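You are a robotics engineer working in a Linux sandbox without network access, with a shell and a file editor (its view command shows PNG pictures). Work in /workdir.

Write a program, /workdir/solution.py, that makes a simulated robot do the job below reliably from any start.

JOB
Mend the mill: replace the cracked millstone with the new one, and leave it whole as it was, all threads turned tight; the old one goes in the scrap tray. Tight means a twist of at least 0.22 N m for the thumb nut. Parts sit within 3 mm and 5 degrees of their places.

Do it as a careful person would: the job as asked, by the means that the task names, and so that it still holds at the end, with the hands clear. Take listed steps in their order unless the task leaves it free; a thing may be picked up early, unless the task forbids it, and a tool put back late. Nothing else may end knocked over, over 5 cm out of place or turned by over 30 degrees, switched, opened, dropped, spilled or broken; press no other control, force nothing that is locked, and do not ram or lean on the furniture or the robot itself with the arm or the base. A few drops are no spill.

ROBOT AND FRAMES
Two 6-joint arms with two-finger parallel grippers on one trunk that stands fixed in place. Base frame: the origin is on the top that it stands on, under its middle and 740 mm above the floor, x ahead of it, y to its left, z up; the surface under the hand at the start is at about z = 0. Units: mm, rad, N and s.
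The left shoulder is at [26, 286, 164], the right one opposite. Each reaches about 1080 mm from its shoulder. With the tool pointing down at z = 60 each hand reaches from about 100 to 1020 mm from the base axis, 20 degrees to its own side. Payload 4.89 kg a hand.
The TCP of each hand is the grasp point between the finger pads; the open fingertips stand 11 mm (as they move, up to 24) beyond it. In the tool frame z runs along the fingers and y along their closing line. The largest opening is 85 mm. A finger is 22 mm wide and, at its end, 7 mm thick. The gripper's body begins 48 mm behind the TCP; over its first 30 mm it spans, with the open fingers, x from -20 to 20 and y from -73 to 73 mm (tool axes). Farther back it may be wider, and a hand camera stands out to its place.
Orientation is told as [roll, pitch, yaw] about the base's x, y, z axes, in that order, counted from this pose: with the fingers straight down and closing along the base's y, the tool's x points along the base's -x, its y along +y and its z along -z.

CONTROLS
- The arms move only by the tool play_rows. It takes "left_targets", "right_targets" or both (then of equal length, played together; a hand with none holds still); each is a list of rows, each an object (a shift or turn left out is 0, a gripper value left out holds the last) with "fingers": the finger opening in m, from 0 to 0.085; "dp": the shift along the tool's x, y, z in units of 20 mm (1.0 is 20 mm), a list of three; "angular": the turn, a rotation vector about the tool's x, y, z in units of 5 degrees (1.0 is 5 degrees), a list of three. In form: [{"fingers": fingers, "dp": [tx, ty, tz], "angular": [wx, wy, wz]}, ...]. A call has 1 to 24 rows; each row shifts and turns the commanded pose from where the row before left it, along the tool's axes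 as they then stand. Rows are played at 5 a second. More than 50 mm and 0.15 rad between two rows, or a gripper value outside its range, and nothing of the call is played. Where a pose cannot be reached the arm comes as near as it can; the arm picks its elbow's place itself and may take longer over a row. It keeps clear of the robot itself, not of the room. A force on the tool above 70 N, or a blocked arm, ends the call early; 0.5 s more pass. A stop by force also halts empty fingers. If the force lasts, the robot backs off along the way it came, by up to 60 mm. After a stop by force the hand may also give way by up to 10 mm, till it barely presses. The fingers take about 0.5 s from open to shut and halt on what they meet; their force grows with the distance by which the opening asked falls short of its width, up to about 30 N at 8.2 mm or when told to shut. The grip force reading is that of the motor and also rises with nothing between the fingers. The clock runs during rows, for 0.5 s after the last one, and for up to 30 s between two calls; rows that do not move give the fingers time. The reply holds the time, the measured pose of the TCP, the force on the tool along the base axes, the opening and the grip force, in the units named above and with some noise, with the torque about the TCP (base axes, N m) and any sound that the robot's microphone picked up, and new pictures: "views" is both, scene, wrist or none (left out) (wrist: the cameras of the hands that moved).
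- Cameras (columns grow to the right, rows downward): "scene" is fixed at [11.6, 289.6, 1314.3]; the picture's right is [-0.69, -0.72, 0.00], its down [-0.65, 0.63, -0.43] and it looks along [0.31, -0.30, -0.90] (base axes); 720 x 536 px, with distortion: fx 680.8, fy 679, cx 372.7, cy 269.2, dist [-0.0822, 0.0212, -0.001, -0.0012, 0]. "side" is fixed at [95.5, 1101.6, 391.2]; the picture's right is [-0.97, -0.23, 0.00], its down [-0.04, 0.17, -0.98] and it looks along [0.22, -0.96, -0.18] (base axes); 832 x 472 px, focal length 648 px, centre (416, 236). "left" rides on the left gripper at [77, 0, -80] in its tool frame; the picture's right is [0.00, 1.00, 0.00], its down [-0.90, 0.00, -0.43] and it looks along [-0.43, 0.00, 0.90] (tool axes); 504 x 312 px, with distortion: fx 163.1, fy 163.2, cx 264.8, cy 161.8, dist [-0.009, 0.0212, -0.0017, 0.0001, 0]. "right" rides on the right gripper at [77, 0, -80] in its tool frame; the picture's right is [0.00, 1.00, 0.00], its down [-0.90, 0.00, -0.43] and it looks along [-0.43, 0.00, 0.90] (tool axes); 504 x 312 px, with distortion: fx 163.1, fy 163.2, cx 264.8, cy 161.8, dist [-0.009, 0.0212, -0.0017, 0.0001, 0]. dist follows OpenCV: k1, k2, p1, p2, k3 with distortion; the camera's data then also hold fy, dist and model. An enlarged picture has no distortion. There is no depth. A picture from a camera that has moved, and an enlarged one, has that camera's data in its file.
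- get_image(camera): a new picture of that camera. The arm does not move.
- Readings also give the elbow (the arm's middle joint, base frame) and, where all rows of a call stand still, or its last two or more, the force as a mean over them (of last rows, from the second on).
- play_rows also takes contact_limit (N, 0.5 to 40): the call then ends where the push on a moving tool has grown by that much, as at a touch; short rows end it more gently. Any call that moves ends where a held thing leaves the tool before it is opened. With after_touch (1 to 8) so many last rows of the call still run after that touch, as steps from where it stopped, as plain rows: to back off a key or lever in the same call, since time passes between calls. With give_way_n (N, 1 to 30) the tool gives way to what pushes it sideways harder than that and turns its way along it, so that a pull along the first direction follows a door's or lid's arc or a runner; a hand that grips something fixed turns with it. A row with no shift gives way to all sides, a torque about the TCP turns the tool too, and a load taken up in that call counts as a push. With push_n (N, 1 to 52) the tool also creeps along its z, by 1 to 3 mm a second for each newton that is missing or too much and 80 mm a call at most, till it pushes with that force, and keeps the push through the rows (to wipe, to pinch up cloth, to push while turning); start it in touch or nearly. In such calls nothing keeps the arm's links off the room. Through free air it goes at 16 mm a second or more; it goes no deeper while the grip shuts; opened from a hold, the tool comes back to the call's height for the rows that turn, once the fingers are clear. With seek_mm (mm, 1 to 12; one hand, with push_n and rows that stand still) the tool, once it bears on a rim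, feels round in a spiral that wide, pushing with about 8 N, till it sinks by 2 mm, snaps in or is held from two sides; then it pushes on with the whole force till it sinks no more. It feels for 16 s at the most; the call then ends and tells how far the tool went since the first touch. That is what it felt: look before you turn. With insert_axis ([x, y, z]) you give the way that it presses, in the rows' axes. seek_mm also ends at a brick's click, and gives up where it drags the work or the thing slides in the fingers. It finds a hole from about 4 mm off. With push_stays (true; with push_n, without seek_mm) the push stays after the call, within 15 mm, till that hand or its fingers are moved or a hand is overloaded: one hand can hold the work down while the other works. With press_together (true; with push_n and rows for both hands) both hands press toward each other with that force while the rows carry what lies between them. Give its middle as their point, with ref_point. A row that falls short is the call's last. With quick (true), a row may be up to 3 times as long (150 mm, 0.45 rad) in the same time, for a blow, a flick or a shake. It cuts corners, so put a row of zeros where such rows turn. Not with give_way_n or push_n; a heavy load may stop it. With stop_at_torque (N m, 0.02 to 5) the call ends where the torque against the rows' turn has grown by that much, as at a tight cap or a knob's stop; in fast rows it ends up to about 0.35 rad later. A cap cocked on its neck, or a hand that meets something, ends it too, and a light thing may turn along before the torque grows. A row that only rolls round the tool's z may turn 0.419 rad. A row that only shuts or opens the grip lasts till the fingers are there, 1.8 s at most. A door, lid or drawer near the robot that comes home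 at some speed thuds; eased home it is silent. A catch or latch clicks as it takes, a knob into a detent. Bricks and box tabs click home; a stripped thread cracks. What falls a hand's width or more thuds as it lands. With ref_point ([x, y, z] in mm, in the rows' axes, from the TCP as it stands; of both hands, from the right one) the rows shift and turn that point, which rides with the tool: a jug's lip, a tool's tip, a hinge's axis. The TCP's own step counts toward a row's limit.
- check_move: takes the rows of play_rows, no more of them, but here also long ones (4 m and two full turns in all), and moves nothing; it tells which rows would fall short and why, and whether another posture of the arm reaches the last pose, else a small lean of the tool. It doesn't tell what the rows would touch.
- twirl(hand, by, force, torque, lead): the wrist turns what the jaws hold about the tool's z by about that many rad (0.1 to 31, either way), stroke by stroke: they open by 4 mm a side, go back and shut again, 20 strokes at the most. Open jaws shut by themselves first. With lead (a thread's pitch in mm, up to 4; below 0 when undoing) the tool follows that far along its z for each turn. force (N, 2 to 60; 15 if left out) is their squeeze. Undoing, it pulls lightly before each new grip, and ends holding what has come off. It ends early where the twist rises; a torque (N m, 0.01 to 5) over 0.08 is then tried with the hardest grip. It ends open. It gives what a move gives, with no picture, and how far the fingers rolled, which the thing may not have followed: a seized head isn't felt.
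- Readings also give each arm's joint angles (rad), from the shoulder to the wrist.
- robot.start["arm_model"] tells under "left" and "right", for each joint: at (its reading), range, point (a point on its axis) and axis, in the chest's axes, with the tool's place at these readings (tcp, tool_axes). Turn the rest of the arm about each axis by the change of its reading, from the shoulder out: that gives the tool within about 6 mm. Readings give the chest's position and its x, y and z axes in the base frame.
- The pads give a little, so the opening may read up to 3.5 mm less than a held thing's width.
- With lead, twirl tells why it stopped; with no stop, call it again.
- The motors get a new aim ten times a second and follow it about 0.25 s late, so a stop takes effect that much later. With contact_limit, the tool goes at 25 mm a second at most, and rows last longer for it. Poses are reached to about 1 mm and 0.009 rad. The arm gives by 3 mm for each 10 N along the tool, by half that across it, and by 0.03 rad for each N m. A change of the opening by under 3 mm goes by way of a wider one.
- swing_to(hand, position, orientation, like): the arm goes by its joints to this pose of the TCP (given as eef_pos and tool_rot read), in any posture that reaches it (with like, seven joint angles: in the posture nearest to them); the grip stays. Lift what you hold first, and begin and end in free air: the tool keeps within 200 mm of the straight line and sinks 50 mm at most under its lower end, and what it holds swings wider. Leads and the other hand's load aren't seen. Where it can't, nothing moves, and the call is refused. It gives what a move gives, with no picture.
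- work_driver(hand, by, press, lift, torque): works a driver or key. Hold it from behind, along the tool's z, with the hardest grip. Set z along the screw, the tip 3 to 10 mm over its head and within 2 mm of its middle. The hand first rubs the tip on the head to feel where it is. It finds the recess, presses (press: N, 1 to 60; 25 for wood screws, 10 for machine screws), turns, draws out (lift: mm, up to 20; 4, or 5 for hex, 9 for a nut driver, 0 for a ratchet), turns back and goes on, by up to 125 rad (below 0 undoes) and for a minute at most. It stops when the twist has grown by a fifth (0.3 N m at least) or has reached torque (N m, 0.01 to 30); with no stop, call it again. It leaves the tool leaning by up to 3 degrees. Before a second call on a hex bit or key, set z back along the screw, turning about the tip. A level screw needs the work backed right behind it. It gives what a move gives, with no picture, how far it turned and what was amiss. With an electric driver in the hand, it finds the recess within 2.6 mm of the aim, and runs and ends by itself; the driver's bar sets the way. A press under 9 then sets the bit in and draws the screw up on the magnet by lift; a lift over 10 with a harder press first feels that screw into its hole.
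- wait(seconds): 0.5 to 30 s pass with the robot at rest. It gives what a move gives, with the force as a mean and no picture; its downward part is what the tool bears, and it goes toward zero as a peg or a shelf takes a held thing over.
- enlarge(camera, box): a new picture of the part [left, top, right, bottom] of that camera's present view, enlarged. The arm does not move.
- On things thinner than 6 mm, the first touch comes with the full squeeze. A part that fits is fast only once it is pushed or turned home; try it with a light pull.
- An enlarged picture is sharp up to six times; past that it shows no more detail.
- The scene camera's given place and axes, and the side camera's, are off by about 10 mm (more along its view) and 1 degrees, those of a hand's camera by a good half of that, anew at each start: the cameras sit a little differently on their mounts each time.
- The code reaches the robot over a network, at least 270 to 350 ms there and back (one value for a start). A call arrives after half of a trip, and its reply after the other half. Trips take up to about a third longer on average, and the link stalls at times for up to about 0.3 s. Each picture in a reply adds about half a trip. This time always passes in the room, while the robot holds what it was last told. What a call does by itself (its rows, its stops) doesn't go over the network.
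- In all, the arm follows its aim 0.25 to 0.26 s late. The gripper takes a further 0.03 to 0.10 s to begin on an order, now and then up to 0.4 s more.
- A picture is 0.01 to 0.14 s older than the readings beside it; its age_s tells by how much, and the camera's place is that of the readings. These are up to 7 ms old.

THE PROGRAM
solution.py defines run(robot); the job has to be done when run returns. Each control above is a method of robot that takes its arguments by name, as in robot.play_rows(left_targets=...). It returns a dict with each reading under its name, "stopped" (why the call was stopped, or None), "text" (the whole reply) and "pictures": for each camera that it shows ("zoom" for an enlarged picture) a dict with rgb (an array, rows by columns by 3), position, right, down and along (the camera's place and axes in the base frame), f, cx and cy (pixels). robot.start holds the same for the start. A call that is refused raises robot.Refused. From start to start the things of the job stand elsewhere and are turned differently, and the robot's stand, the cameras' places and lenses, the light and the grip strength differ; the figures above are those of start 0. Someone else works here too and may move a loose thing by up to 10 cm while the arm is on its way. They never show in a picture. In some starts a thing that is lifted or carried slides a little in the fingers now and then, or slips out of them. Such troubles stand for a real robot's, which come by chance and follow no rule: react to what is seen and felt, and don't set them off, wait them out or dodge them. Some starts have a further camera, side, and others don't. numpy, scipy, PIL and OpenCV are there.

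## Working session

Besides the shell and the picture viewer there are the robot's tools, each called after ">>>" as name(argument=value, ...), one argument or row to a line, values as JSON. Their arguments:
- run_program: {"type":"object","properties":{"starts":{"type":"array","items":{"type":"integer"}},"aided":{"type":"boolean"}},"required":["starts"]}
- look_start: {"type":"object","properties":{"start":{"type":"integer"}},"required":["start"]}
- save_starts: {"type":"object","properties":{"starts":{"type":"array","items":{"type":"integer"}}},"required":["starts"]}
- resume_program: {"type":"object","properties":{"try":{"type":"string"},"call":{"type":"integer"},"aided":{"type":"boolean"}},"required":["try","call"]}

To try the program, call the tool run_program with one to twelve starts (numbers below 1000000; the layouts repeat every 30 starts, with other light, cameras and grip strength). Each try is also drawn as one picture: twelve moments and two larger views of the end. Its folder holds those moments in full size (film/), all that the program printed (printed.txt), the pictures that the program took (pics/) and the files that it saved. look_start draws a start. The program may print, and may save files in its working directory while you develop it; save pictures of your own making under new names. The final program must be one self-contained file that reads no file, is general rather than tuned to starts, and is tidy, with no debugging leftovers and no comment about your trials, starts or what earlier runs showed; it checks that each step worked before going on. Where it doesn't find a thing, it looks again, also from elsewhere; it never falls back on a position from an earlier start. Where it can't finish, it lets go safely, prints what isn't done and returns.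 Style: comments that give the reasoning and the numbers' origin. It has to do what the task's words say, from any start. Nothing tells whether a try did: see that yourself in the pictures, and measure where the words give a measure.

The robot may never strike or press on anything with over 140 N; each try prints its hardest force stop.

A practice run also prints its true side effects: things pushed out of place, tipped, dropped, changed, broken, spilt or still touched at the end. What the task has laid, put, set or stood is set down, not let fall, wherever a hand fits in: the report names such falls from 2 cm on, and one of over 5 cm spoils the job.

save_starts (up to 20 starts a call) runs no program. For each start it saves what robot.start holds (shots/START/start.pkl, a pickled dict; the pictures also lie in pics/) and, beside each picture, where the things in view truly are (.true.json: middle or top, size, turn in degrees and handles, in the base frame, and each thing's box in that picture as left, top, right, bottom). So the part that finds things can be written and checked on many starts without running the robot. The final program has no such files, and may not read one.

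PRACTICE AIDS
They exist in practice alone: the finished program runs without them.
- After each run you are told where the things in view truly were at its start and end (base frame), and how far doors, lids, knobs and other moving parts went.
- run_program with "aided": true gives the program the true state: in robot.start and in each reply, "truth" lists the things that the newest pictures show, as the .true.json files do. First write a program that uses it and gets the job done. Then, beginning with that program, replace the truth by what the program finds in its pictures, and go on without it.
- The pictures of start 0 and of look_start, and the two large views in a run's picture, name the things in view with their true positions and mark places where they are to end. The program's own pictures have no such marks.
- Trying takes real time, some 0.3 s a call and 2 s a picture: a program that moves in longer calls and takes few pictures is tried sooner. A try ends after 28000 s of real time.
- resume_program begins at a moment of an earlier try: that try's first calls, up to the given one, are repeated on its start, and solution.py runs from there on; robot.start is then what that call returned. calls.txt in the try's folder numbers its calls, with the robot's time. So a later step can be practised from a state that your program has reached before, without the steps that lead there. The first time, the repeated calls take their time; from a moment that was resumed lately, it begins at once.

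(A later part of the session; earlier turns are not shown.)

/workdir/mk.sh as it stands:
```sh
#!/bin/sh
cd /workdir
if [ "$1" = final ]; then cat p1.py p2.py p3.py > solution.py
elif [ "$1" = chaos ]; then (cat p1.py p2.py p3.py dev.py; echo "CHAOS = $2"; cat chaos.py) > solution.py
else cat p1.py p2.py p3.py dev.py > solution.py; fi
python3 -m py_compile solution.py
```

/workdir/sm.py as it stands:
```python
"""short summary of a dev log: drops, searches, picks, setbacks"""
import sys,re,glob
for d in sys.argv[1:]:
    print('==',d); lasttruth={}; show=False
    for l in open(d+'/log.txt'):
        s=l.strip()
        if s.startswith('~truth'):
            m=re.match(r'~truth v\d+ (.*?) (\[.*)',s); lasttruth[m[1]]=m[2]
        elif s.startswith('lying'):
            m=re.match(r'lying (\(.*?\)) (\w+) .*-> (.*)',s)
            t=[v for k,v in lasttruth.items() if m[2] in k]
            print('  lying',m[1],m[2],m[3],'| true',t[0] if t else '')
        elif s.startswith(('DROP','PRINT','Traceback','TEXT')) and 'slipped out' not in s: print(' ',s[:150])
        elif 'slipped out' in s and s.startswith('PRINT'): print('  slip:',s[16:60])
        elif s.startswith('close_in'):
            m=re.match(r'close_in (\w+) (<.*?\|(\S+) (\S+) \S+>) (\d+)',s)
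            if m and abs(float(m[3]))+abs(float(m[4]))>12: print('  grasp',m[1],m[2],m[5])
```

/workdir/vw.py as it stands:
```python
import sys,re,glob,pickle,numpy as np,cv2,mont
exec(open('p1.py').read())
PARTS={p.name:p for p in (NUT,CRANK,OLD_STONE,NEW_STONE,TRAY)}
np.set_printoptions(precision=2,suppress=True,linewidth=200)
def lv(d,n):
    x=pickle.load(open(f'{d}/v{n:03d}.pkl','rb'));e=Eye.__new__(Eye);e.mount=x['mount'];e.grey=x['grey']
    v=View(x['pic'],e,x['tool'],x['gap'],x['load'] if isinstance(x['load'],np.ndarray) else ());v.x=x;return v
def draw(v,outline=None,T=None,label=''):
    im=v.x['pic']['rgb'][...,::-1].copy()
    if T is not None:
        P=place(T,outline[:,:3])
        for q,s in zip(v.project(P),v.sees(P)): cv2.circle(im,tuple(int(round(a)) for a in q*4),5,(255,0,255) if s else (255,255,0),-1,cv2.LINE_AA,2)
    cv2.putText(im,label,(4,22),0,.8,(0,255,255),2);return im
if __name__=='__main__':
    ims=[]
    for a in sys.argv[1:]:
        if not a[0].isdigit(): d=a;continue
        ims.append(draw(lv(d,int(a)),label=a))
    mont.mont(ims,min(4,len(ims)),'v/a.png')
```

```bash
cd /workdir && time python3 t8.py all runs/018_start* runs/021_start* runs/023_start* runs/024_start* > t8.out 2>&1; cat t8.out | cut -c1-110
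```

```text
018_start4 v12 crank tilt 91: err [ 0.3 -0.9 -0.3] dtilt -1 f0.62 s0.98 7.5s 
018_start5 v11 nut tilt 0: err [0.2 0.5 0.2] dtilt 3 f0.87 s0.84 5.1s 
018_start5 v17 crank tilt 91: err [ 0.8 -0.6  1.1] dtilt -2 f0.60 s1.17 7.5s 
018_start5 v22 crank tilt 91: err [-0.   0.1 -0.5] dtilt 1 f0.60 s1.14 7.1s 
018_start5 v27 crank tilt 91: err [ 0.8 -0.3 -0.2] dtilt -1 f0.64 s1.05 7.1s 
018_start5 v32 crank tilt 91: err [ 0.3 -0.2  0.2] dtilt 0 f0.68 s1.18 6.0s 
018_start5 v37 crank tilt 91: err [ 0.2 -0.5 -0.4] dtilt 0 f0.68 s1.12 7.1s 
018_start5 v42 crank tilt 91: err [ 0.6 -0.  -1.2] dtilt 0 f0.65 s1.11 7.0s 
018_start5 v47 crank tilt 91: err [ 0.6 -0.1 -1.8] dtilt 0 f0.67 s1.12 7.3s 
018_start6 v12 crank tilt 91: err [ 0.8  0.2 -2.3] dtilt 0 f0.51 s0.83 8.0s 
018_start6 v17 crank tilt 91: err [ 1.1  0.8 -1.2] dtilt 0 f0.63 s1.01 8.3s 
018_start6 v22 crank tilt 91: err [ 0.7  0.8 -0.3] dtilt 0 f0.62 s1.01 9.0s 
018_start6 v27 crank tilt 91: err [ 1.1  1.  -1.2] dtilt 0 f0.61 s1.01 6.5s 
018_start6 v32 crank tilt 91: err [1.  0.9 0. ] dtilt -0 f0.61 s1.06 7.4s 
018_start6 v47 new tilt 13: err [-0.2 -0.5 -0.2] dtilt -1 f0.72 s0.62 11.1s 
018_start6 v52 new tilt 28: err [0.  0.  1.2] dtilt -0 f0.83 s0.50 12.5s 
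018_start6 v57 new tilt 0: err [-0.5  0.4 -0.5] dtilt 0 f0.90 s0.72 8.3s 
018_start6 v62 new tilt 54: err [-0.1  0.3  0.1] dtilt -0 f0.78 s0.98 9.1s 
018_start6 v67 new tilt 0: err [-0.2 -0.1  0.2] dtilt 0 f0.86 s0.70 9.8s 
018_start6 v74 crank tilt 0: err [ 0.  -1.4 -1.9] dtilt 2 f0.78 s1.11 7.3s 
018_start8 v11 nut tilt 0: err [-0.4 -0.1 -0.7] dtilt 2 f0.80 s0.93 5.8s 
018_start8 v16 nut tilt 0: err [-0.4 -0.1 -0.6] dtilt 1 f0.76 s0.91 5.7s 
018_start8 v22 crank tilt 93: err [-10.9 -48.6  15.9] dtilt -13 f0.52 s0.58 7.7s BAD
018_start8 v25 crank tilt 93: err [ 96.7 106.7  36.6] dtilt 5 f0.48 s0.37 7.8s FAR
018_start8 v28 crank tilt 93: err [143.1 113.5  44.3] dtilt -12 f0.51 s0.33 7.2s FAR
018_start8 v31 crank tilt 93: err [108.9 374.9  -0. ] dtilt 7 f0.50 s0.30 8.4s FAR
021_start4 v22 crank tilt 91: err [-0.7 -0.  -2. ] dtilt 0 f0.66 s1.10 7.8s 
021_start4 v25 crank tilt 91: err [-0.7  0.3  0.3] dtilt 0 f0.67 s0.99 7.1s 
021_start4 v30 crank tilt 91: err [267.9 251.4  52.8] dtilt 30 f0.44 s0.16 7.5s FAR
021_start4 v33 crank tilt 91: err [-0.6  0.   0.1] dtilt 0 f0.65 s1.07 7.0s 
021_start4 v38 crank tilt 0: err [0.1 0.5 1.6] dtilt 1 f0.82 s1.08 7.4s 
021_start4 v43 crank tilt 0: err [0.4 0.2 0.9] dtilt 1 f0.79 s1.14 6.0s 
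021_start4 v48 crank tilt 91: err [-0.9 -0.3 -2.6] dtilt 1 f0.74 s1.20 7.7s 
021_start4 v53 crank tilt 91: err [-0.9 -0.3 -1.6] dtilt -0 f0.67 s1.17 6.9s 
021_start4 v58 crank tilt 91: err [0.6 0.9 1.2] dtilt 0 f0.72 s1.19 6.8s 
021_start4 v63 crank tilt 0: err [0.9 0.9 2.4] dtilt 1 f0.83 s1.06 7.3s 
021_start5 v12 crank tilt 91: err [-0.9  0.2  0.1] dtilt -0 f0.71 s1.23 6.1s 
021_start5 v25 crank tilt 0: err [ 0.3 -0.4 -0.3] dtilt 1 f0.87 s1.17 6.9s 
021_start5 v30 crank tilt 153: err [-0.1 -0.4  0. ] dtilt -1 f0.76 s0.99 7.2s 
021_start5 v35 crank tilt 153: err [ 0.4 -0.3 -0.1] dtilt 1 f0.80 s0.96 6.5s 
021_start5 v40 crank tilt 153: err [ 0.1 -0.2  0.5] dtilt -1 f0.75 s0.98 7.3s 
021_start5 v45 crank tilt 153: err [-0.1 -0.3  1.5] dtilt -2 f0.76 s0.98 7.4s 
021_start5 v50 crank tilt 153: err [ 0.  -0.1  0.8] dtilt -2 f0.79 s0.97 7.0s 
021_start5 v55 crank tilt 153: err [ 0.1 -0.2  0.5] dtilt -2 f0.80 s0.98 6.7s 
021_start5 v60 crank tilt 153: err [ 0.  -0.1  0.6] dtilt -2 f0.77 s0.99 6.5s 
021_start6 v12 crank tilt 91: err [0.1 0.5 0.2] dtilt -0 f0.59 s1.24 7.4s 
021_start6 v17 crank tilt 91: err [ 0.3 -0.1  0.6] dtilt -1 f0.60 s1.28 7.5s 
021_start6 v22 crank tilt 91: err [0.  0.4 0.6] dtilt -1 f0.56 s1.26 6.7s 
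021_start6 v27 crank tilt 91: err [-0.   0.3  0.1] dtilt -1 f0.61 s1.25 7.2s 
021_start6 v32 crank tilt 91: err [ 0.4 -0.4 -1.4] dtilt -1 f0.58 s1.31 6.3s 
021_start6 v37 crank tilt 91: err [ 0.  -0.5 -0.3] dtilt -1 f0.59 s1.30 7.1s 
021_start6 v42 crank tilt 91: err [ 0.3 -0.7  0.1] dtilt -1 f0.62 s1.23 6.4s 
021_start6 v56 crank tilt 0: err [ 1.   0.2 -0.2] dtilt 1 f0.79 s1.09 6.5s 
021_start6 v61 crank tilt 30: err [-0.4 -0.3 -0.6] dtilt 1 f0.79 s1.24 6.7s 
021_start6 v66 crank tilt 91: err [-0.1 -0.4 -1.3] dtilt -1 f0.73 s1.22 6.2s 
021_start6 v71 crank tilt 91: err [-0.8 -0.9 -1.6] dtilt -0 f0.66 s1.18 6.0s 
021_start6 v76 crank tilt 91: err [-0.4  0.6 -2.4] dtilt 0 f0.75 s1.17 7.0s 
021_start6 v81 crank tilt 91: err [-0.8 -0.4  0.6] dtilt -1 f0.67 s1.18 6.5s 
021_start6 v86 crank tilt 0: err [-0.2 -0.7 -3. ] dtilt 2 f0.84 s1.05 6.8s 
021_start8 v22 crank tilt 115: err [-0.2 -0.1 -1. ] dtilt 0 f0.76 s1.36 5.9s 
021_start8 v27 crank tilt 115: err [-0.5 -0.3 -0.4] dtilt -0 f0.73 s1.39 6.7s 
021_start8 v32 crank tilt 115: err [-0.  -0.4 -1.3] dtilt 0 f0.75 s1.34 6.3s 
021_start8 v37 crank tilt 115: err [-0.3 -0.  -1.6] dtilt -0 f0.73 s1.36 6.4s 
021_start8 v42 crank tilt 115: err [-0.4  0.2 -1.2] dtilt 0 f0.72 s1.33 6.0s 
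021_start8 v45 crank tilt 115: err [-0.2 -0.1 -1. ] dtilt 0 f0.77 s1.36 5.7s 
021_start8 v50 crank tilt 115: err [-0.1 -0.2 -1.1] dtilt 0 f0.73 s1.32 6.4s 
021_start8 v53 crank tilt 115: err [-0.4 -0.  -0.4] dtilt -0 f0.77 s1.38 6.6s 
021_start8 v58 crank tilt 115: err [ 0.2  0.3 -1.5] dtilt 0 f0.75 s1.36 6.4s 
021_start8 v63 crank tilt 0: err [ 0.4 -0.5  0. ] dtilt 2 f0.87 s0.88 6.2s 
023_start12 v12 crank tilt 91: err [-0.6  0.9  0.3] dtilt -1 f0.77 s1.10 6.5s 
023_start12 v25 crank tilt 0: err [ 0.1 -0.1  0.5] dtilt 2 f0.89 s1.16 6.6s 
023_start12 v30 crank tilt 0: err [ 0.  -0.1  0.6] dtilt 1 f0.92 s1.19 6.1s 
023_start12 v35 crank tilt 91: err [-0.1 -0.7  0.2] dtilt 0 f0.65 s1.12 7.9s 
023_start12 v40 crank tilt 0: err [-0.  -0.3  0.3] dtilt 1 f0.87 s1.18 6.7s 
023_start12 v45 crank tilt 0: err [-0.3 -0.5  0.3] dtilt 2 f0.91 s1.21 6.7s 
023_start12 v50 crank tilt 0: err [-0.4 -0.3 -0.1] dtilt 2 f0.91 s1.21 7.0s 
023_start12 v55 crank tilt 0: err [-0.7 -0.3 -0.1] dtilt 3 f0.88 s1.11 7.0s 
023_start12 v60 crank tilt 0: err [-0.2 -0.5  0.6] dtilt 1 f0.92 s1.19 6.2s 
023_start4 v22 crank tilt 0: err [331.7 330.5   0.4] dtilt 88 f0.51 s0.32 7.9s FAR
023_start4 v25 crank tilt 0: err [314.3  68.5  44.9] dtilt 102 f0.55 s0.28 8.6s FAR
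023_start4 v28 crank tilt 0: err [330.1 335.9  -0.3] dtilt 85 f0.50 s0.32 7.6s FAR
023_start4 v31 crank tilt 0: err [330.4 333.7   2.4] dtilt 87 f0.49 s0.25 7.4s FAR
023_start4 v34 crank tilt 0: err [329.8 334.    2.6] dtilt 88 f0.56 s0.25 7.6s FAR
023_start4 v39 crank tilt 0: err [-1.4  0.1  0. ] dtilt 3 f0.79 s1.03 6.9s 
023_start4 v44 crank tilt 0: err [-0.5 -0.6 -0.5] dtilt 4 f0.86 s1.03 6.5s 
023_start4 v49 crank tilt 0: err [-0.5 -0.5  0. ] dtilt 3 f0.77 s1.01 6.4s 
023_start4 v54 crank tilt 0: err [-0.2 -0.5 -1. ] dtilt 3 f0.80 s1.05 7.7s 
023_start4 v59 crank tilt 0: err [-0.4  0.  -0.7] dtilt 2 f0.79 s1.06 7.7s 
023_start4 v64 crank tilt 0: err [-0.6 -0.4  0.1] dtilt 3 f0.80 s1.02 7.0s 
023_start4 v69 crank tilt 0: err [-0.7 -0.4 -0.3] dtilt 3 f0.79 s1.03 7.2s 
023_start5 v12 crank tilt 91: err [-0.6  1.  -1.6] dtilt -1 f0.69 s1.17 8.0s 
023_start5 v26 crank tilt 0: err [ 0.6  0.1 -2.1] dtilt 0 f0.89 s1.21 6.9s 
023_start5 v31 crank tilt 127: err [-0.   0.4 -2.5] dtilt -0 f0.80 s1.25 6.8s 
023_start5 v36 crank tilt 91: err [ 0.2 -0.5  0.3] dtilt -1 f0.60 s1.33 7.1s 
023_start8 v25 crank tilt 22: err [-0.5  0.2  0.7] dtilt 2 f0.81 s1.17 7.7s 
023_start8 v30 crank tilt 0: err [-0.6 -0.1  2.2] dtilt 1 f0.75 s1.17 7.0s 
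023_start8 v35 crank tilt 136: err [0.1 0.2 1.5] dtilt -1 f0.69 s1.20 7.0s 
023_start8 v40 crank tilt 135: err [-0.6 -0.6  1.9] dtilt -0 f0.67 s1.15 6.8s 
023_start8 v45 crank tilt 135: err [-0.4 -0.7  1.8] dtilt -0 f0.70 s1.17 7.9s 
023_start8 v50 crank tilt 135: err [-0.1  0.   1.7] dtilt -0 f0.72 s1.15 7.5s 
023_start8 v55 crank tilt 135: err [-0.  -0.3  2.1] dtilt -1 f0.70 s1.16 6.2s 
023_start8 v60 crank tilt 138: err [-24.1  56.9  46.6] dtilt -19 f0.48 s0.45 7.6s FAR
023_start8 v63 crank tilt 138: err [-0.7 -0.   2.8] dtilt -1 f0.70 s1.09 8.6s 
023_start9 v12 crank tilt 93: err [-0.4 -0.2 -0.8] dtilt -2 f0.65 s1.16 7.4s 
023_start9 v27 crank tilt 0: err [ 1.   0.1 -0.4] dtilt 1 f0.79 s1.00 6.8s 
023_start9 v32 crank tilt 25: err [-0.3 -0.9  0.4] dtilt 1 f0.76 s1.09 6.7s 
023_start9 v37 crank tilt 0: err [-1.1 -0.3 -0.5] dtilt 1 f0.76 s1.03 7.5s 
024_start12 v12 crank tilt 91: err [ 1.1 -0.1 -0.5] dtilt -0 f0.61 s0.83 7.3s 
024_start12 v27 crank tilt 0: err [-0.3 -1.   1.5] dtilt 1 f0.78 s1.17 7.3s 
024_start12 v32 crank tilt 91: err [-0.4 -1.7  0.3] dtilt 0 f0.66 s1.00 7.6s 
024_start14 v12 crank tilt 55: err [0.1 0.2 0.7] dtilt 0 f0.85 s1.13 7.0s 
024_start14 v29 crank tilt 0: err [-0.4 -1.  -0.5] dtilt 2 f0.83 s1.11 6.4s 
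024_start4 v14 cracked tilt 0: err [ 0.3 -0.2 -0. ] dtilt 0 f0.79 s0.71 9.0s 
024_start4 v17 cracked tilt 0: err [-0.1 -0.2  0.1] dtilt 0 f0.77 s0.90 8.9s 
024_start4 v22 cracked tilt 0: err [ 0.3  0.1 -0.3] dtilt 0 f0.81 s0.91 9.5s 
024_start4 v39 crank tilt 0: err [ 0.3 -0.3 -2.1] dtilt 2 f0.81 s1.09 7.1s 
024_start4 v44 crank tilt 0: err [0.9 0.7 0.5] dtilt 2 f0.79 s1.09 7.6s 
024_start5 v12 crank tilt 91: err [-0.8  0.7 -0.7] dtilt -1 f0.73 s0.97 6.7s 
024_start5 v25 crank tilt 0: err [-0.6 -0.6 -0.8] dtilt 1 f0.92 s1.16 6.2s 
024_start5 v30 crank tilt 174: err [ 0.4  0.3 -0.5] dtilt 1 f0.84 s1.02 7.2s 
024_start5 v35 crank tilt 91: err [-1.   0.4 -0.8] dtilt -0 f0.74 s1.22 7.4s 
024_start5 v40 crank tilt 0: err [-0.   0.5 -0.6] dtilt 1 f0.89 s1.15 6.3s 
024_start5 v45 crank tilt 0: err [-0.6  0.5 -1.2] dtilt 0 f0.91 s1.16 7.0s 
024_start8 v22 crank tilt 91: err [ 0.3 -0.4 -0.4] dtilt 1 f0.62 s1.19 7.0s 
024_start8 v27 crank tilt 0: err [ 0.2 -0.1 -0.1] dtilt 1 f0.77 s1.22 7.4s 
024_start8 v32 crank tilt 0: err [-0.4  0.7  0.7] dtilt 3 f0.79 s1.14 7.3s 
good 115 bad 1 min f 0.51 min s 0.50
real	7m35.645s
user	13m53.429s
sys	0m10.718s
```

```bash
cd /workdir && ./mk.sh chaos 'dict(n=3, p=0.45, d=(8,220), seed=1, parts=lambda: (NUT, OLD_STONE, NEW_STONE))'
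```

```text
(no output)
```

>>> run_program(
  starts=[15,18,19,21,22,24],
  aided=true,
)

```text
start 15: the program ran to its end; ended at 610 s after 368 calls; force stops 0; side effects: none; picture: runs/026_start15/film.png
truly, at the start (base frame, mm): new millstone middle [365.0, 211.0, 25.0], turned -90.0 degrees; mill crank middle [371.0, -46.0, 113.0], turned -90.0 degrees; thumb nut middle [370.0, -10.0, 104.0], turned -90.0 degrees; cracked millstone middle [370.0, -10.0, 71.0], turned -90.0 degrees; scrap tray top [336.0, -229.0, 4.0], turned -105.0 degrees; leaflet middle [627.0, 43.0, 133.0], turned -97.0 degrees; press spindle middle [430.0, 315.0, 56.0], turned -90.0 degrees; scrap tray middle [336.0, -229.0, 13.0], turned -105.0 degrees; spindle holder middle [430.0, 315.0, 18.0], turned -90.0 degrees
truly, at the end (base frame, mm): new millstone middle [371.0, -10.0, 71.0], turned -91.0 degrees; mill crank middle [369.0, -47.0, 113.0], turned -92.0 degrees; thumb nut middle [370.0, -10.0, 104.0], turned -154.0 degrees; cracked millstone middle [337.0, -230.0, 29.0], turned -105.0 degrees; scrap tray top [336.0, -229.0, 4.0], turned -105.0 degrees; leaflet middle [627.0, 43.0, 133.0], turned -97.0 degrees; scrap tray middle [336.0, -229.0, 13.0], turned -105.0 degrees; press spindle middle [430.0, 315.0, 56.0], turned -90.0 degrees; spindle holder middle [430.0, 315.0, 18.0], turned -90.0 degrees
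Could not take off the thumb nut: the thumb nut slipped out of the fingers.
Could not take off the thumb nut: the thumb nut slipped out of the fingers.
Could not take off the thumb nut: the thumb nut slipped out of the fingers.
The thumb nut is tight at 0.44 N m.
The mill is mended.

start 18: the program ran to its end; ended at 1509 s after 886 calls; force stops 0; side effects: none; picture: runs/026_start18/film.png
truly, at the start (base frame, mm): new millstone middle [147.0, -3.0, 25.0], turned 93.0 degrees; mill crank middle [321.0, 4.0, 113.0], turned -90.0 degrees; thumb nut middle [320.0, 40.0, 104.0], turned -90.0 degrees; cracked millstone middle [320.0, 40.0, 71.0], turned -90.0 degrees; scrap tray top [279.0, -186.0, 4.0], turned -86.0 degrees; leaflet middle [570.0, -10.0, 133.0], turned -84.0 degrees; press spindle middle [380.0, 365.0, 56.0], turned -90.0 degrees; scrap tray middle [279.0, -186.0, 13.0], turned -86.0 degrees; spindle holder middle [380.0, 365.0, 18.0], turned -90.0 degrees
truly, at the end (base frame, mm): new millstone middle [320.0, 41.0, 71.0], turned -66.0 degrees; mill crank middle [304.0, 77.0, 110.0], turned 114.0 degrees; thumb nut middle [319.0, -119.0, 21.0], turned -68.0 degrees; cracked millstone middle [254.0, -91.0, 53.0], turned -110.0 degrees; scrap tray top [284.0, -59.0, 45.0], turned -97.0 degrees; scrap tray middle [283.0, -64.0, 52.0], turned -97.0 degrees; leaflet middle [570.0, -10.0, 133.0], turned -84.0 degrees
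Could not fit the new millstone: the new millstone is not square on the spindle.
Could not screw the thumb nut tight: the thumb nut slipped out of the fingers.
Could not screw the thumb nut tight: the thumb nut does not run down its thread.
Could not screw the thumb nut tight: the arm was stopped (stopped in row 1 (right hand): the held thing left the tool; the commanded pose is now the measured one).
Could not screw the thumb nut tight: the arm was stopped (stopped in row 1 (right hand): the held thing left the tool; the commanded pose is now the measured one).
Could not screw the thumb nut tight: the thumb nut slipped out of the fingers.
Could not screw the thumb nut tight: the thumb nut slipped out of the fingers.
Could not screw the thumb nut tight: the thumb nut is nowhere to be seen.
Could not screw the thumb nut tight: the fingers met something over the thumb nut.
Stopped: eight tries failed. Not done: screw the thumb nut tight, check the mill.

start 19: the program ran to its end; ended at 609 s after 409 calls; force stops 0; side effects: fm cracked was dropped, not set down; picture: runs/026_start19/film.png
truly, at the start (base frame, mm): new millstone middle [90.0, 156.0, 25.0], turned -124.0 degrees; mill crank middle [321.0, 4.0, 113.0], turned -90.0 degrees; thumb nut middle [320.0, 40.0, 104.0], turned -90.0 degrees; cracked millstone middle [320.0, 40.0, 71.0], turned -90.0 degrees; scrap tray top [281.0, -167.0, 4.0], turned -83.0 degrees; leaflet middle [541.0, 145.0, 133.0], turned -88.0 degrees; press spindle middle [380.0, 365.0, 56.0], turned -90.0 degrees; spindle holder middle [380.0, 365.0, 18.0], turned -90.0 degrees
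truly, at the end (base frame, mm): new millstone middle [90.0, 156.0, 25.0], turned -124.0 degrees; mill crank middle [166.0, 3.0, 29.0], turned -90.0 degrees; thumb nut middle [335.0, 201.0, 8.0], turned 150.0 degrees; cracked millstone middle [300.0, -314.0, 30.0], turned 83.0 degrees; scrap tray top [281.0, -346.0, 4.0], turned -91.0 degrees; scrap tray middle [281.0, -346.0, 13.0], turned -91.0 degrees
Could not put the cracked millstone in the scrap tray: the cracked millstone slipped out of the fingers.
Could not put the cracked millstone in the scrap tray: the fingers shut to 0 mm, which is not the cracked millstone.
Could not put the cracked millstone in the scrap tray: the fingers shut to 0 mm, which is not the cracked millstone.
Could not put the cracked millstone in the scrap tray: the fingers shut to 0 mm, which is not the cracked millstone.
Could not put the cracked millstone in the scrap tray: the fingers shut to 0 mm, which is not the cracked millstone.
Could not put the cracked millstone in the scrap tray: the fingers shut to 0 mm, which is not the cracked millstone.
Could not put the cracked millstone in the scrap tray: the fingers shut to 0 mm, which is not the cracked millstone.
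Could not put the cracked millstone in the scrap tray: the fingers shut to 0 mm, which is not the cracked millstone.
Stopped: eight tries failed. Not done: put the cracked millstone in the scrap tray, fit the new millstone, fit the crank, screw the thumb nut tight, check the mill.

start 21: the program ran to its end; ended at 2075 s after 1156 calls; force stops 0; side effects: none; picture: runs/026_start21/film.png
truly, at the start (base frame, mm): new millstone middle [190.0, 244.0, 25.0], turned 156.0 degrees; mill crank middle [321.0, 4.0, 113.0], turned -90.0 degrees; thumb nut middle [320.0, 40.0, 104.0], turned -90.0 degrees; cracked millstone middle [320.0, 40.0, 71.0], turned -90.0 degrees; scrap tray top [224.0, -205.0, 4.0], turned -84.0 degrees; leaflet middle [566.0, -42.0, 133.0], turned -90.0 degrees; press spindle middle [380.0, 365.0, 56.0], turned -90.0 degrees; leaflet middle [594.0, 660.0, 133.0], turned -90.0 degrees; spindle holder middle [380.0, 365.0, 18.0], turned -90.0 degrees; pressing block middle [380.0, 470.0, 18.0], turned -90.0 degrees
truly, at the end (base frame, mm): new millstone middle [321.0, 40.0, 71.0], turned 11.0 degrees; mill crank middle [314.0, 79.0, 111.0], turned 101.0 degrees; thumb nut middle [320.0, 40.0, 106.0], turned 89.0 degrees; cracked millstone middle [223.0, -208.0, 29.0], turned -85.0 degrees; scrap tray top [223.0, -209.0, 4.0], turned -85.0 degrees; leaflet middle [566.0, -42.0, 133.0], turned -90.0 degrees; press spindle middle [380.0, 365.0, 56.0], turned -90.0 degrees; scrap tray middle [223.0, -209.0, 13.0], turned -85.0 degrees; spindle holder middle [380.0, 365.0, 18.0], turned -90.0 degrees
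Could not put the cracked millstone in the scrap tray: the cracked millstone slipped out of the fingers.
Could not put the cracked millstone in the scrap tray: the cracked millstone slipped out of the fingers.
Could not screw the thumb nut tight: the thumb nut slipped out of the fingers.
Could not screw the thumb nut tight: the thumb nut does not run down its thread.
Could not screw the thumb nut tight: the thumb nut does not run down its thread.
Could not screw the thumb nut tight: the thumb nut does not run down its thread.
Could not screw the thumb nut tight: the thumb nut does not run down its thread.
Could not screw the thumb nut tight: the thumb nut does not run down its thread.
Could not screw the thumb nut tight: the thumb nut does not run down its thread.
Could not screw the thumb nut tight: the thumb nut does not run down its thread.
Stopped: eight tries failed. Not done: screw the thumb nut tight, check the mill.

start 22: the program ran to its end; ended at 641 s after 380 calls; force stops 0; side effects: none; picture: runs/026_start22/film.png
truly, at the start (base frame, mm): new millstone middle [322.0, 240.0, 25.0], turned -29.0 degrees; mill crank middle [321.0, 4.0, 113.0], turned -90.0 degrees; thumb nut middle [320.0, 40.0, 104.0], turned -90.0 degrees; cracked millstone middle [320.0, 40.0, 71.0], turned -90.0 degrees; scrap tray top [253.0, -212.0, 4.0], turned -117.0 degrees; leaflet middle [571.0, 12.0, 133.0], turned -85.0 degrees; press spindle middle [380.0, 365.0, 56.0], turned -90.0 degrees; spindle holder middle [380.0, 365.0, 18.0], turned -90.0 degrees; scrap tray middle [253.0, -212.0, 13.0], turned -117.0 degrees
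truly, at the end (base frame, mm): new millstone middle [321.0, 40.0, 71.0], turned 0.0 degrees; mill crank middle [320.0, 4.0, 113.0], turned -91.0 degrees; thumb nut middle [320.0, 40.0, 104.0], turned 1.0 degrees; cracked millstone middle [254.0, -212.0, 29.0], turned -117.0 degrees; scrap tray top [253.0, -212.0, 4.0], turned -117.0 degrees; leaflet middle [571.0, 12.0, 133.0], turned -85.0 degrees; scrap tray middle [253.0, -212.0, 13.0], turned -117.0 degrees; press spindle middle [380.0, 365.0, 56.0], turned -90.0 degrees; spindle holder middle [380.0, 365.0, 18.0], turned -90.0 degrees
Could not take off the thumb nut: the thumb nut slipped out of the fingers.
Could not fit the new millstone: the new millstone slipped out of the fingers.
Could not screw the thumb nut tight: the thumb nut slipped out of the fingers.
The thumb nut is tight at 0.43 N m.
The mill is mended.

start 24: the program ran to its end; ended at 1481 s after 1243 calls; force stops 0; side effects: fm nut on the floor; picture: runs/026_start24/film.png
truly, at the start (base frame, mm): new millstone middle [226.0, 180.0, 25.0], turned -55.0 degrees; mill crank middle [371.0, -46.0, 113.0], turned -90.0 degrees; thumb nut middle [370.0, -10.0, 104.0], turned -90.0 degrees; cracked millstone middle [370.0, -10.0, 71.0], turned -90.0 degrees; scrap tray top [342.0, -230.0, 4.0], turned -89.0 degrees; leaflet middle [618.0, 85.0, 133.0], turned -96.0 degrees; press spindle middle [430.0, 315.0, 56.0], turned -90.0 degrees; spindle holder middle [430.0, 315.0, 18.0], turned -90.0 degrees; scrap tray middle [342.0, -230.0, 13.0], turned -89.0 degrees
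truly, at the end (base frame, mm): new millstone middle [371.0, -11.0, 71.0], turned -91.0 degrees; mill crank middle [369.0, -50.0, 110.0], turned -90.0 degrees; thumb nut middle [-3515.0, -607.0, -723.0], turned -141.0 degrees; cracked millstone middle [343.0, -230.0, 29.0], turned -88.0 degrees; scrap tray top [342.0, -230.0, 4.0], turned -89.0 degrees; press spindle middle [430.0, 315.0, 56.0], turned -90.0 degrees; wing nut middle [336.0, 335.0, 12.0], turned -50.0 degrees; spindle holder middle [430.0, 315.0, 18.0], turned -90.0 degrees; wing nut middle [336.0, 420.0, 12.0], turned -90.0 degrees; cross beam middle [246.0, 400.0, 14.0], turned -87.0 degrees; pressing block middle [430.0, 420.0, 18.0], turned -90.0 degrees; leaflet middle [618.0, 85.0, 133.0], turned -96.0 degrees
Could not fit the new millstone: the new millstone slipped out of the fingers.
Could not screw the thumb nut tight: the thumb nut slipped out of the fingers.
Could not screw the thumb nut tight: the thumb nut is nowhere to be seen.
Could not screw the thumb nut tight: the thumb nut is nowhere to be seen.
Could not screw the thumb nut tight: the thumb nut is nowhere to be seen.
Could not screw the thumb nut tight: the thumb nut is nowhere to be seen.
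Could not screw the thumb nut tight: the thumb nut is nowhere to be seen.
Could not screw the thumb nut tight: the thumb nut is nowhere to be seen.
Could not screw the thumb nut tight: the thumb nut is nowhere to be seen.
Stopped: eight tries failed. Not done: screw the thumb nut tight, check the mill.
```

```bash
cd /workdir && python3 sm.py runs/026_start18 runs/026_start19 runs/026_start21 runs/026_start24 | cut -c1-190
```

```text
== runs/026_start18
  PRINT Could not fit the new millstone: the new millstone is not square on the spindle.
  DROP nut <330.2 143.2 68.5|y-1 t0> d=104
  slip: screw the thumb nut tight: the thumb nut sli
  lying (v31 v32 v33) nut (<331.8 202.8 2.0|y-51 t4> 0.72 0.81) | true [331.0, 203.0, 8.0] -152.0 180 [0.0, 16.0]
  PRINT Could not screw the thumb nut tight: the thumb nut does not run down its thread.
  lying (v52 v53 v54) nut (<319.8 40.6 99.3|y-132 t8> 0.78 0.85) | true [321.0, 40.0, 106.0] 64.0 172 [95.0, 117.0]
  PRINT Could not screw the thumb nut tight: the arm was stopped (stopped in row 1 (right hand): the held thing left the tool; the commanded pose is now
  lying (v72 v73 v74) nut (<167.5 196.8 1.1|y-122 t3> 0.77 0.78) | true [167.0, 197.0, 8.0] -26.0 180 [0.0, 16.0]
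  PRINT Could not screw the thumb nut tight: the arm was stopped (stopped in row 1 (right hand): the held thing left the tool; the commanded pose is now
  lying (v93 v94 v95) nut (<333.6 -122.3 5.3|y143 t2> 0.78 0.85) | true [333.0, -123.0, 12.0] 43.0 0 [4.0, 20.0]
  slip: screw the thumb nut tight: the thumb nut sli
  lying (v99 v100 v101) nut (<335.7 -144.1 13.5|y-145 t25> 0.67 0.58) | true [335.0, -147.0, 20.0] -58.0 27 [2.0, 38.0]
  lying (v102 v103 v104) nut (<335.9 -144.1 13.7|y119 t25> 0.72 0.55) | true [335.0, -147.0, 20.0] -58.0 27 [2.0, 38.0]
  slip: screw the thumb nut tight: the thumb nut sli
  lying (v109 v110 v111) nut (<319.7 -115.5 14.7|y38 t30> 0.71 0.45) | true [319.0, -119.0, 21.0] -68.0 31 [2.0, 39.0]
  lying (v112 v113 v114) nut (<319.3 -115.6 14.7|y-37 t30> 0.73 0.47) | true [319.0, -119.0, 21.0] -68.0 31 [2.0, 39.0]
  lying (v115 v116 v117) nut (<320.3 -115.8 23.2|y158 t58> 0.33 0.42) | true [319.0, -119.0, 21.0] -68.0 31 [2.0, 39.0]
  lying (v118 v119 v120) nut (<319.3 -115.4 14.9|y114 t30> 0.71 0.46) | true [319.0, -119.0, 21.0] -68.0 31 [2.0, 39.0]
  PRINT Could not screw the thumb nut tight: the thumb nut is nowhere to be seen.
  lying (v128 v129 v130) nut (<319.6 -115.5 15.6|y49 t31> 0.80 0.47) | true [319.0, -119.0, 21.0] -68.0 31 [2.0, 39.0]
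  PRINT Could not screw the thumb nut tight: the fingers met something over the thumb nut.
  PRINT Stopped: eight tries failed. Not done: screw the thumb nut tight, check the mill.
== runs/026_start19
  DROP cracked <305.9 -41.9 98.9|y94 t0> d=83
  slip: put the cracked millstone in the scrap tray:
  lying (v14 v15 v16) cracked (<299.6 -313.1 31.2|y-69 t29> 0.56 0.78) | true [300.0, -314.0, 30.0] 83.0 151 [-17.0, 78.0]
  grasp cracked <295.8 -343.6 86.8|-26.5 11.9 -164.5> 22
  PRINT Could not put the cracked millstone in the scrap tray: the fingers shut to 0 mm, which is not the cracked millstone.
  lying (v19 v20 v21) cracked (<299.7 -313.1 30.5|y13 t29> 0.56 0.75) | true [300.0, -314.0, 30.0] 83.0 151 [-17.0, 78.0]
  PRINT Could not put the cracked millstone in the scrap tray: the fingers shut to 0 mm, which is not the cracked millstone.
  lying (v24 v25 v26) cracked (<299.6 -313.3 30.7|y-167 t29> 0.54 0.75) | true [300.0, -314.0, 30.0] 83.0 151 [-17.0, 78.0]
  grasp cracked <295.8 -343.9 86.2|-27.1 11.0 -166.6> 22
  PRINT Could not put the cracked millstone in the scrap tray: the fingers shut to 0 mm, which is not the cracked millstone.
  lying (v29 v30 v31) cracked (<299.7 -313.4 30.6|y-168 t29> 0.54 0.73) | true [300.0, -314.0, 30.0] 83.0 151 [-17.0, 78.0]
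  PRINT Could not put the cracked millstone in the scrap tray: the fingers shut to 0 mm, which is not the cracked millstone.
  lying (v34 v35 v36) cracked (<299.6 -313.1 30.4|y-73 t29> 0.53 0.73) | true [300.0, -314.0, 30.0] 83.0 151 [-17.0, 78.0]
  grasp cracked <301.0 -341.2 76.0|30.8 28.3 -16.5> 38
  PRINT Could not put the cracked millstone in the scrap tray: the fingers shut to 0 mm, which is not the cracked millstone.
  lying (v39 v40 v41) cracked (<299.7 -313.2 30.4|y110 t29> 0.54 0.74) | true [300.0, -314.0, 30.0] 83.0 151 [-17.0, 78.0]
  grasp cracked <295.9 -343.8 86.0|-26.9 11.4 -165.8> 22
  PRINT Could not put the cracked millstone in the scrap tray: the fingers shut to 0 mm, which is not the cracked millstone.
  lying (v44 v45 v46) cracked (<299.7 -313.1 30.5|y111 t29> 0.54 0.76) | true [300.0, -314.0, 30.0] 83.0 151 [-17.0, 78.0]
  PRINT Could not put the cracked millstone in the scrap tray: the fingers shut to 0 mm, which is not the cracked millstone.
  PRINT Stopped: eight tries failed. Not done: put the cracked millstone in the scrap tray, fit the new millstone, fit the crank, screw the thumb nut ti
== runs/026_start21
  slip: put the cracked millstone in the scrap tray:
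  lying (v14 v15 v16) cracked (<270.3 -102.5 22.4|y92 t7> 0.82 0.98) | true [270.0, -100.0, 47.0] -86.0 7 [16.0, 78.0]
  DROP cracked <247.9 -152.8 71.1|y94 t3> d=206
  slip: put the cracked millstone in the scrap tray:
  lying (v19 v20 v21) cracked (<236.4 -167.7 16.4|y7 t13> 0.85 0.83) | true [237.0, -173.0, 40.0] -86.0 13 [4.0, 77.0]
  grasp cracked <237.3 -182.3 78.2|13.3 -0.7 6.7> 22
  DROP nut <319.4 136.2 68.5|y-0 t0> d=96
  slip: screw the thumb nut tight: the thumb nut sli
  lying (v35 v36 v37) nut (<319.9 195.5 1.3|y176 t1> 0.88 0.70) | true [320.0, 195.0, 8.0] -135.0 180 [0.0, 16.0]
  PRINT Could not screw the thumb nut tight: the thumb nut does not run down its thread.
  lying (v56 v57 v58) nut (<320.1 40.8 98.5|y51 t7> 0.92 0.84) | true [320.0, 40.0, 106.0] 102.0 173 [96.0, 116.0]
  PRINT Could not screw the thumb nut tight: the thumb nut does not run down its thread.
  lying (v76 v77 v78) nut (<319.4 40.0 98.7|y-60 t8> 0.92 0.83) | true [321.0, 40.0, 106.0] -9.0 173 [96.0, 116.0]
  PRINT Could not screw the thumb nut tight: the thumb nut does not run down its thread.
  lying (v96 v97 v98) nut (<319.6 39.9 98.9|y88 t9> 0.88 0.83) | true [321.0, 40.0, 106.0] -119.0 172 [95.0, 117.0]
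  PRINT Could not screw the thumb nut tight: the thumb nut does not run down its thread.
  lying (v116 v117 v118) nut (<320.0 38.9 98.8|y85 t9> 0.85 0.79) | true [321.0, 40.0, 106.0] 157.0 173 [96.0, 116.0]
  PRINT Could not screw the thumb nut tight: the thumb nut does not run down its thread.
  lying (v136 v137 v138) nut (<320.3 39.1 98.9|y145 t10> 0.87 0.82) | true [321.0, 40.0, 106.0] -2.0 172 [95.0, 117.0]
  grasp nut <322.3 42.8 124.1|-7.6 6.0 9.0> 34
  PRINT Could not screw the thumb nut tight: the thumb nut does not run down its thread.
  lying (v156 v157 v158) nut (<320.4 39.1 98.8|y47 t8> 0.83 0.81) | true [321.0, 40.0, 106.0] -100.0 173 [95.0, 116.0]
  PRINT Could not screw the thumb nut tight: the thumb nut does not run down its thread.
  PRINT Stopped: eight tries failed. Not done: screw the thumb nut tight, check the mill.
== runs/026_start24
  DROP new <337.1 34.5 122.0|y98 t0> d=56
  slip: fit the new millstone: the new millstone sli
  lying (v19 v20 v21) new (<313.4 92.5 21.7|y-147 t24> 0.82 0.89) | true [309.0, 101.0, 44.0] -57.0 24 [-2.0, 90.0]
  grasp new <301.8 115.6 79.7|-23.9 2.7 32.6> 22
  DROP nut <354.6 -10.0 122.0|y-0 t0> d=16
  slip: screw the thumb nut tight: the thumb nut sli
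  TEXT heard: thud
  TEXT heard: thud
  lying (v31 v32 v33) nut (<330.5 321.6 11.1|y106 t89> 0.39 0.48) | true [-3515.0, -607.0, -723.0] -141.0 90 [-746.0, -700.0]
  lying (v34 v35 v36) nut (<331.1 322.3 8.7|y89 t82> 0.43 0.49) | true [-3515.0, -607.0, -723.0] -141.0 90 [-746.0, -700.0]
  lying (v37 v38 v39) nut (<330.9 321.1 11.6|y109 t83> 0.39 0.49) | true [-3515.0, -607.0, -723.0] -141.0 90 [-746.0, -700.0]
  lying (v40 v41 v42) nut (<331.2 321.9 7.8|y102 t82> 0.42 0.49) | true [-3515.0, -607.0, -723.0] -141.0 90 [-746.0, -700.0]
  lying (v46 v47 v48) nut (<330.7 322.2 10.9|y-75 t86> 0.38 0.46) | true [-3515.0, -607.0, -723.0] -141.0 90 [-746.0, -700.0]
  lying (v49 v50 v51) nut (<331.5 321.4 9.9|y-77 t85> 0.40 0.46) | true [-3515.0, -607.0, -723.0] -141.0 90 [-746.0, -700.0]
  PRINT Could not screw the thumb nut tight: the thumb nut is nowhere to be seen.
  lying (v56 v57 v58) nut (<330.7 321.8 12.5|y-75 t87> 0.37 0.48) | true [-3515.0, -607.0, -723.0] -141.0 90 [-746.0, -700.0]
  lying (v59 v60 v61) nut (<331.3 321.0 12.4|y-15 t85> 0.43 0.47) | true [-3515.0, -607.0, -723.0] -141.0 90 [-746.0, -700.0]
  lying (v62 v63 v64) nut (<331.2 321.7 9.7|y131 t85> 0.38 0.47) | true [-3515.0, -607.0, -723.0] -141.0 90 [-746.0, -700.0]
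  lying (v65 v66 v67) nut (<330.9 321.7 12.8|y-76 t84> 0.41 0.46) | true [-3515.0, -607.0, -723.0] -141.0 90 [-746.0, -700.0]
  lying (v71 v72 v73) nut (<330.7 321.9 10.5|y-69 t87> 0.40 0.48) | true [-3515.0, -607.0, -723.0] -141.0 90 [-746.0, -700.0]
  lying (v74 v75 v76) nut (<331.3 321.2 9.8|y-76 t83> 0.39 0.48) | true [-3515.0, -607.0, -723.0] -141.0 90 [-746.0, -700.0]
  PRINT Could not screw the thumb nut tight: the thumb nut is nowhere to be seen.
  lying (v84 v85 v86) nut (<330.9 321.8 9.4|y-75 t86> 0.38 0.49) | true [-3515.0, -607.0, -723.0] -141.0 90 [-746.0, -700.0]
  lying (v87 v88 v89) nut (<330.7 321.7 10.6|y-54 t82> 0.41 0.49) | true [-3515.0, -607.0, -723.0] -141.0 90 [-746.0, -700.0]
  PRINT Could not screw the thumb nut tight: the thumb nut is nowhere to be seen.
  lying (v94 v95 v96) nut (<330.8 322.8 7.8|y113 t87> 0.44 0.45) | true [-3515.0, -607.0, -723.0] -141.0 90 [-746.0, -700.0]
  lying (v97 v98 v99) nut (<331.2 322.1 9.5|y-70 t82> 0.41 0.51) | true [-3515.0, -607.0, -723.0] -141.0 90 [-746.0, -700.0]
  lying (v100 v101 v102) nut (<330.9 321.3 11.7|y106 t84> 0.38 0.49) | true [-3515.0, -607.0, -723.0] -141.0 90 [-746.0, -700.0]
  lying (v103 v104 v105) nut (<331.0 321.5 10.5|y-77 t88> 0.39 0.50) | true [-3515.0, -607.0, -723.0] -141.0 90 [-746.0, -700.0]
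  lying (v109 v110 v111) nut (<330.0 321.8 10.8|y-74 t87> 0.39 0.50) | true [-3515.0, -607.0, -723.0] -141.0 90 [-746.0, -700.0]
  lying (v112 v113 v114) nut (<331.3 321.1 10.7|y-100 t84> 0.42 0.48) | true [-3515.0, -607.0, -723.0] -141.0 90 [-746.0, -700.0]
  PRINT Could not screw the thumb nut tight: the thumb nut is nowhere to be seen.
  lying (v119 v120 v121) nut (<330.9 321.2 13.2|y-70 t87> 0.38 0.49) | true [-3515.0, -607.0, -723.0] -141.0 90 [-746.0, -700.0]
  lying (v122 v123 v124) nut (<330.3 321.8 10.4|y82 t85> 0.37 0.50) | true [-3515.0, -607.0, -723.0] -141.0 90 [-746.0, -700.0]
  lying (v125 v126 v127) nut (<331.0 322.0 9.8|y107 t84> 0.39 0.47) | true [-3515.0, -607.0, -723.0] -141.0 90 [-746.0, -700.0]
  lying (v128 v129 v130) nut (<330.9 321.5 9.0|y108 t88> 0.40 0.48) | true [-3515.0, -607.0, -723.0] -141.0 90 [-746.0, -700.0]
  lying (v134 v135 v136) nut (<330.9 321.9 8.2|y-78 t86> 0.40 0.48) | true [-3515.0, -607.0, -723.0] -141.0 90 [-746.0, -700.0]
  lying (v137 v138 v139) nut (<331.1 320.8 10.6|y-61 t85> 0.38 0.47) | true [-3515.0, -607.0, -723.0] -141.0 90 [-746.0, -700.0]
  PRINT Could not screw the thumb nut tight: the thumb nut is nowhere to be seen.
  lying (v144 v145 v146) nut (<331.3 321.8 10.3|y111 t84> 0.44 0.44) | true [-3515.0, -607.0, -723.0] -141.0 90 [-746.0, -700.0]
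  lying (v147 v148 v149) nut (<330.2 322.2 10.9|y82 t87> 0.35 0.44) | true [-3515.0, -607.0, -723.0] -141.0 90 [-746.0, -700.0]
  lying (v153 v154 v155) nut (<330.9 321.2 11.3|y-74 t83> 0.37 0.47) | true [-3515.0, -607.0, -723.0] -141.0 90 [-746.0, -700.0]
  lying (v156 v157 v158) nut (<330.6 321.8 10.2|y112 t88> 0.38 0.47) | true [-3515.0, -607.0, -723.0] -141.0 90 [-746.0, -700.0]
  PRINT Could not screw the thumb nut tight: the thumb nut is nowhere to be seen.
  lying (v163 v164 v165) nut (<330.6 321.3 11.2|y-91 t85> 0.43 0.47) | true [-3515.0, -607.0, -723.0] -141.0 90 [-746.0, -700.0]
  lying (v166 v167 v168) nut (<330.7 321.5 8.4|y-77 t86> 0.40 0.48) | true [-3515.0, -607.0, -723.0] -141.0 90 [-746.0, -700.0]
  lying (v172 v173 v174) nut (<329.9 322.0 10.8|y-83 t86> 0.38 0.48) | true [-3515.0, -607.0, -723.0] -141.0 90 [-746.0, -700.0]
  lying (v175 v176 v177) nut (<331.1 322.3 8.6|y99 t82> 0.39 0.49) | true [-3515.0, -607.0, -723.0] -141.0 90 [-746.0, -700.0]
  PRINT Could not screw the thumb nut tight: the thumb nut is nowhere to be seen.
  PRINT Stopped: eight tries failed. Not done: screw the thumb nut tight, check the mill.
```

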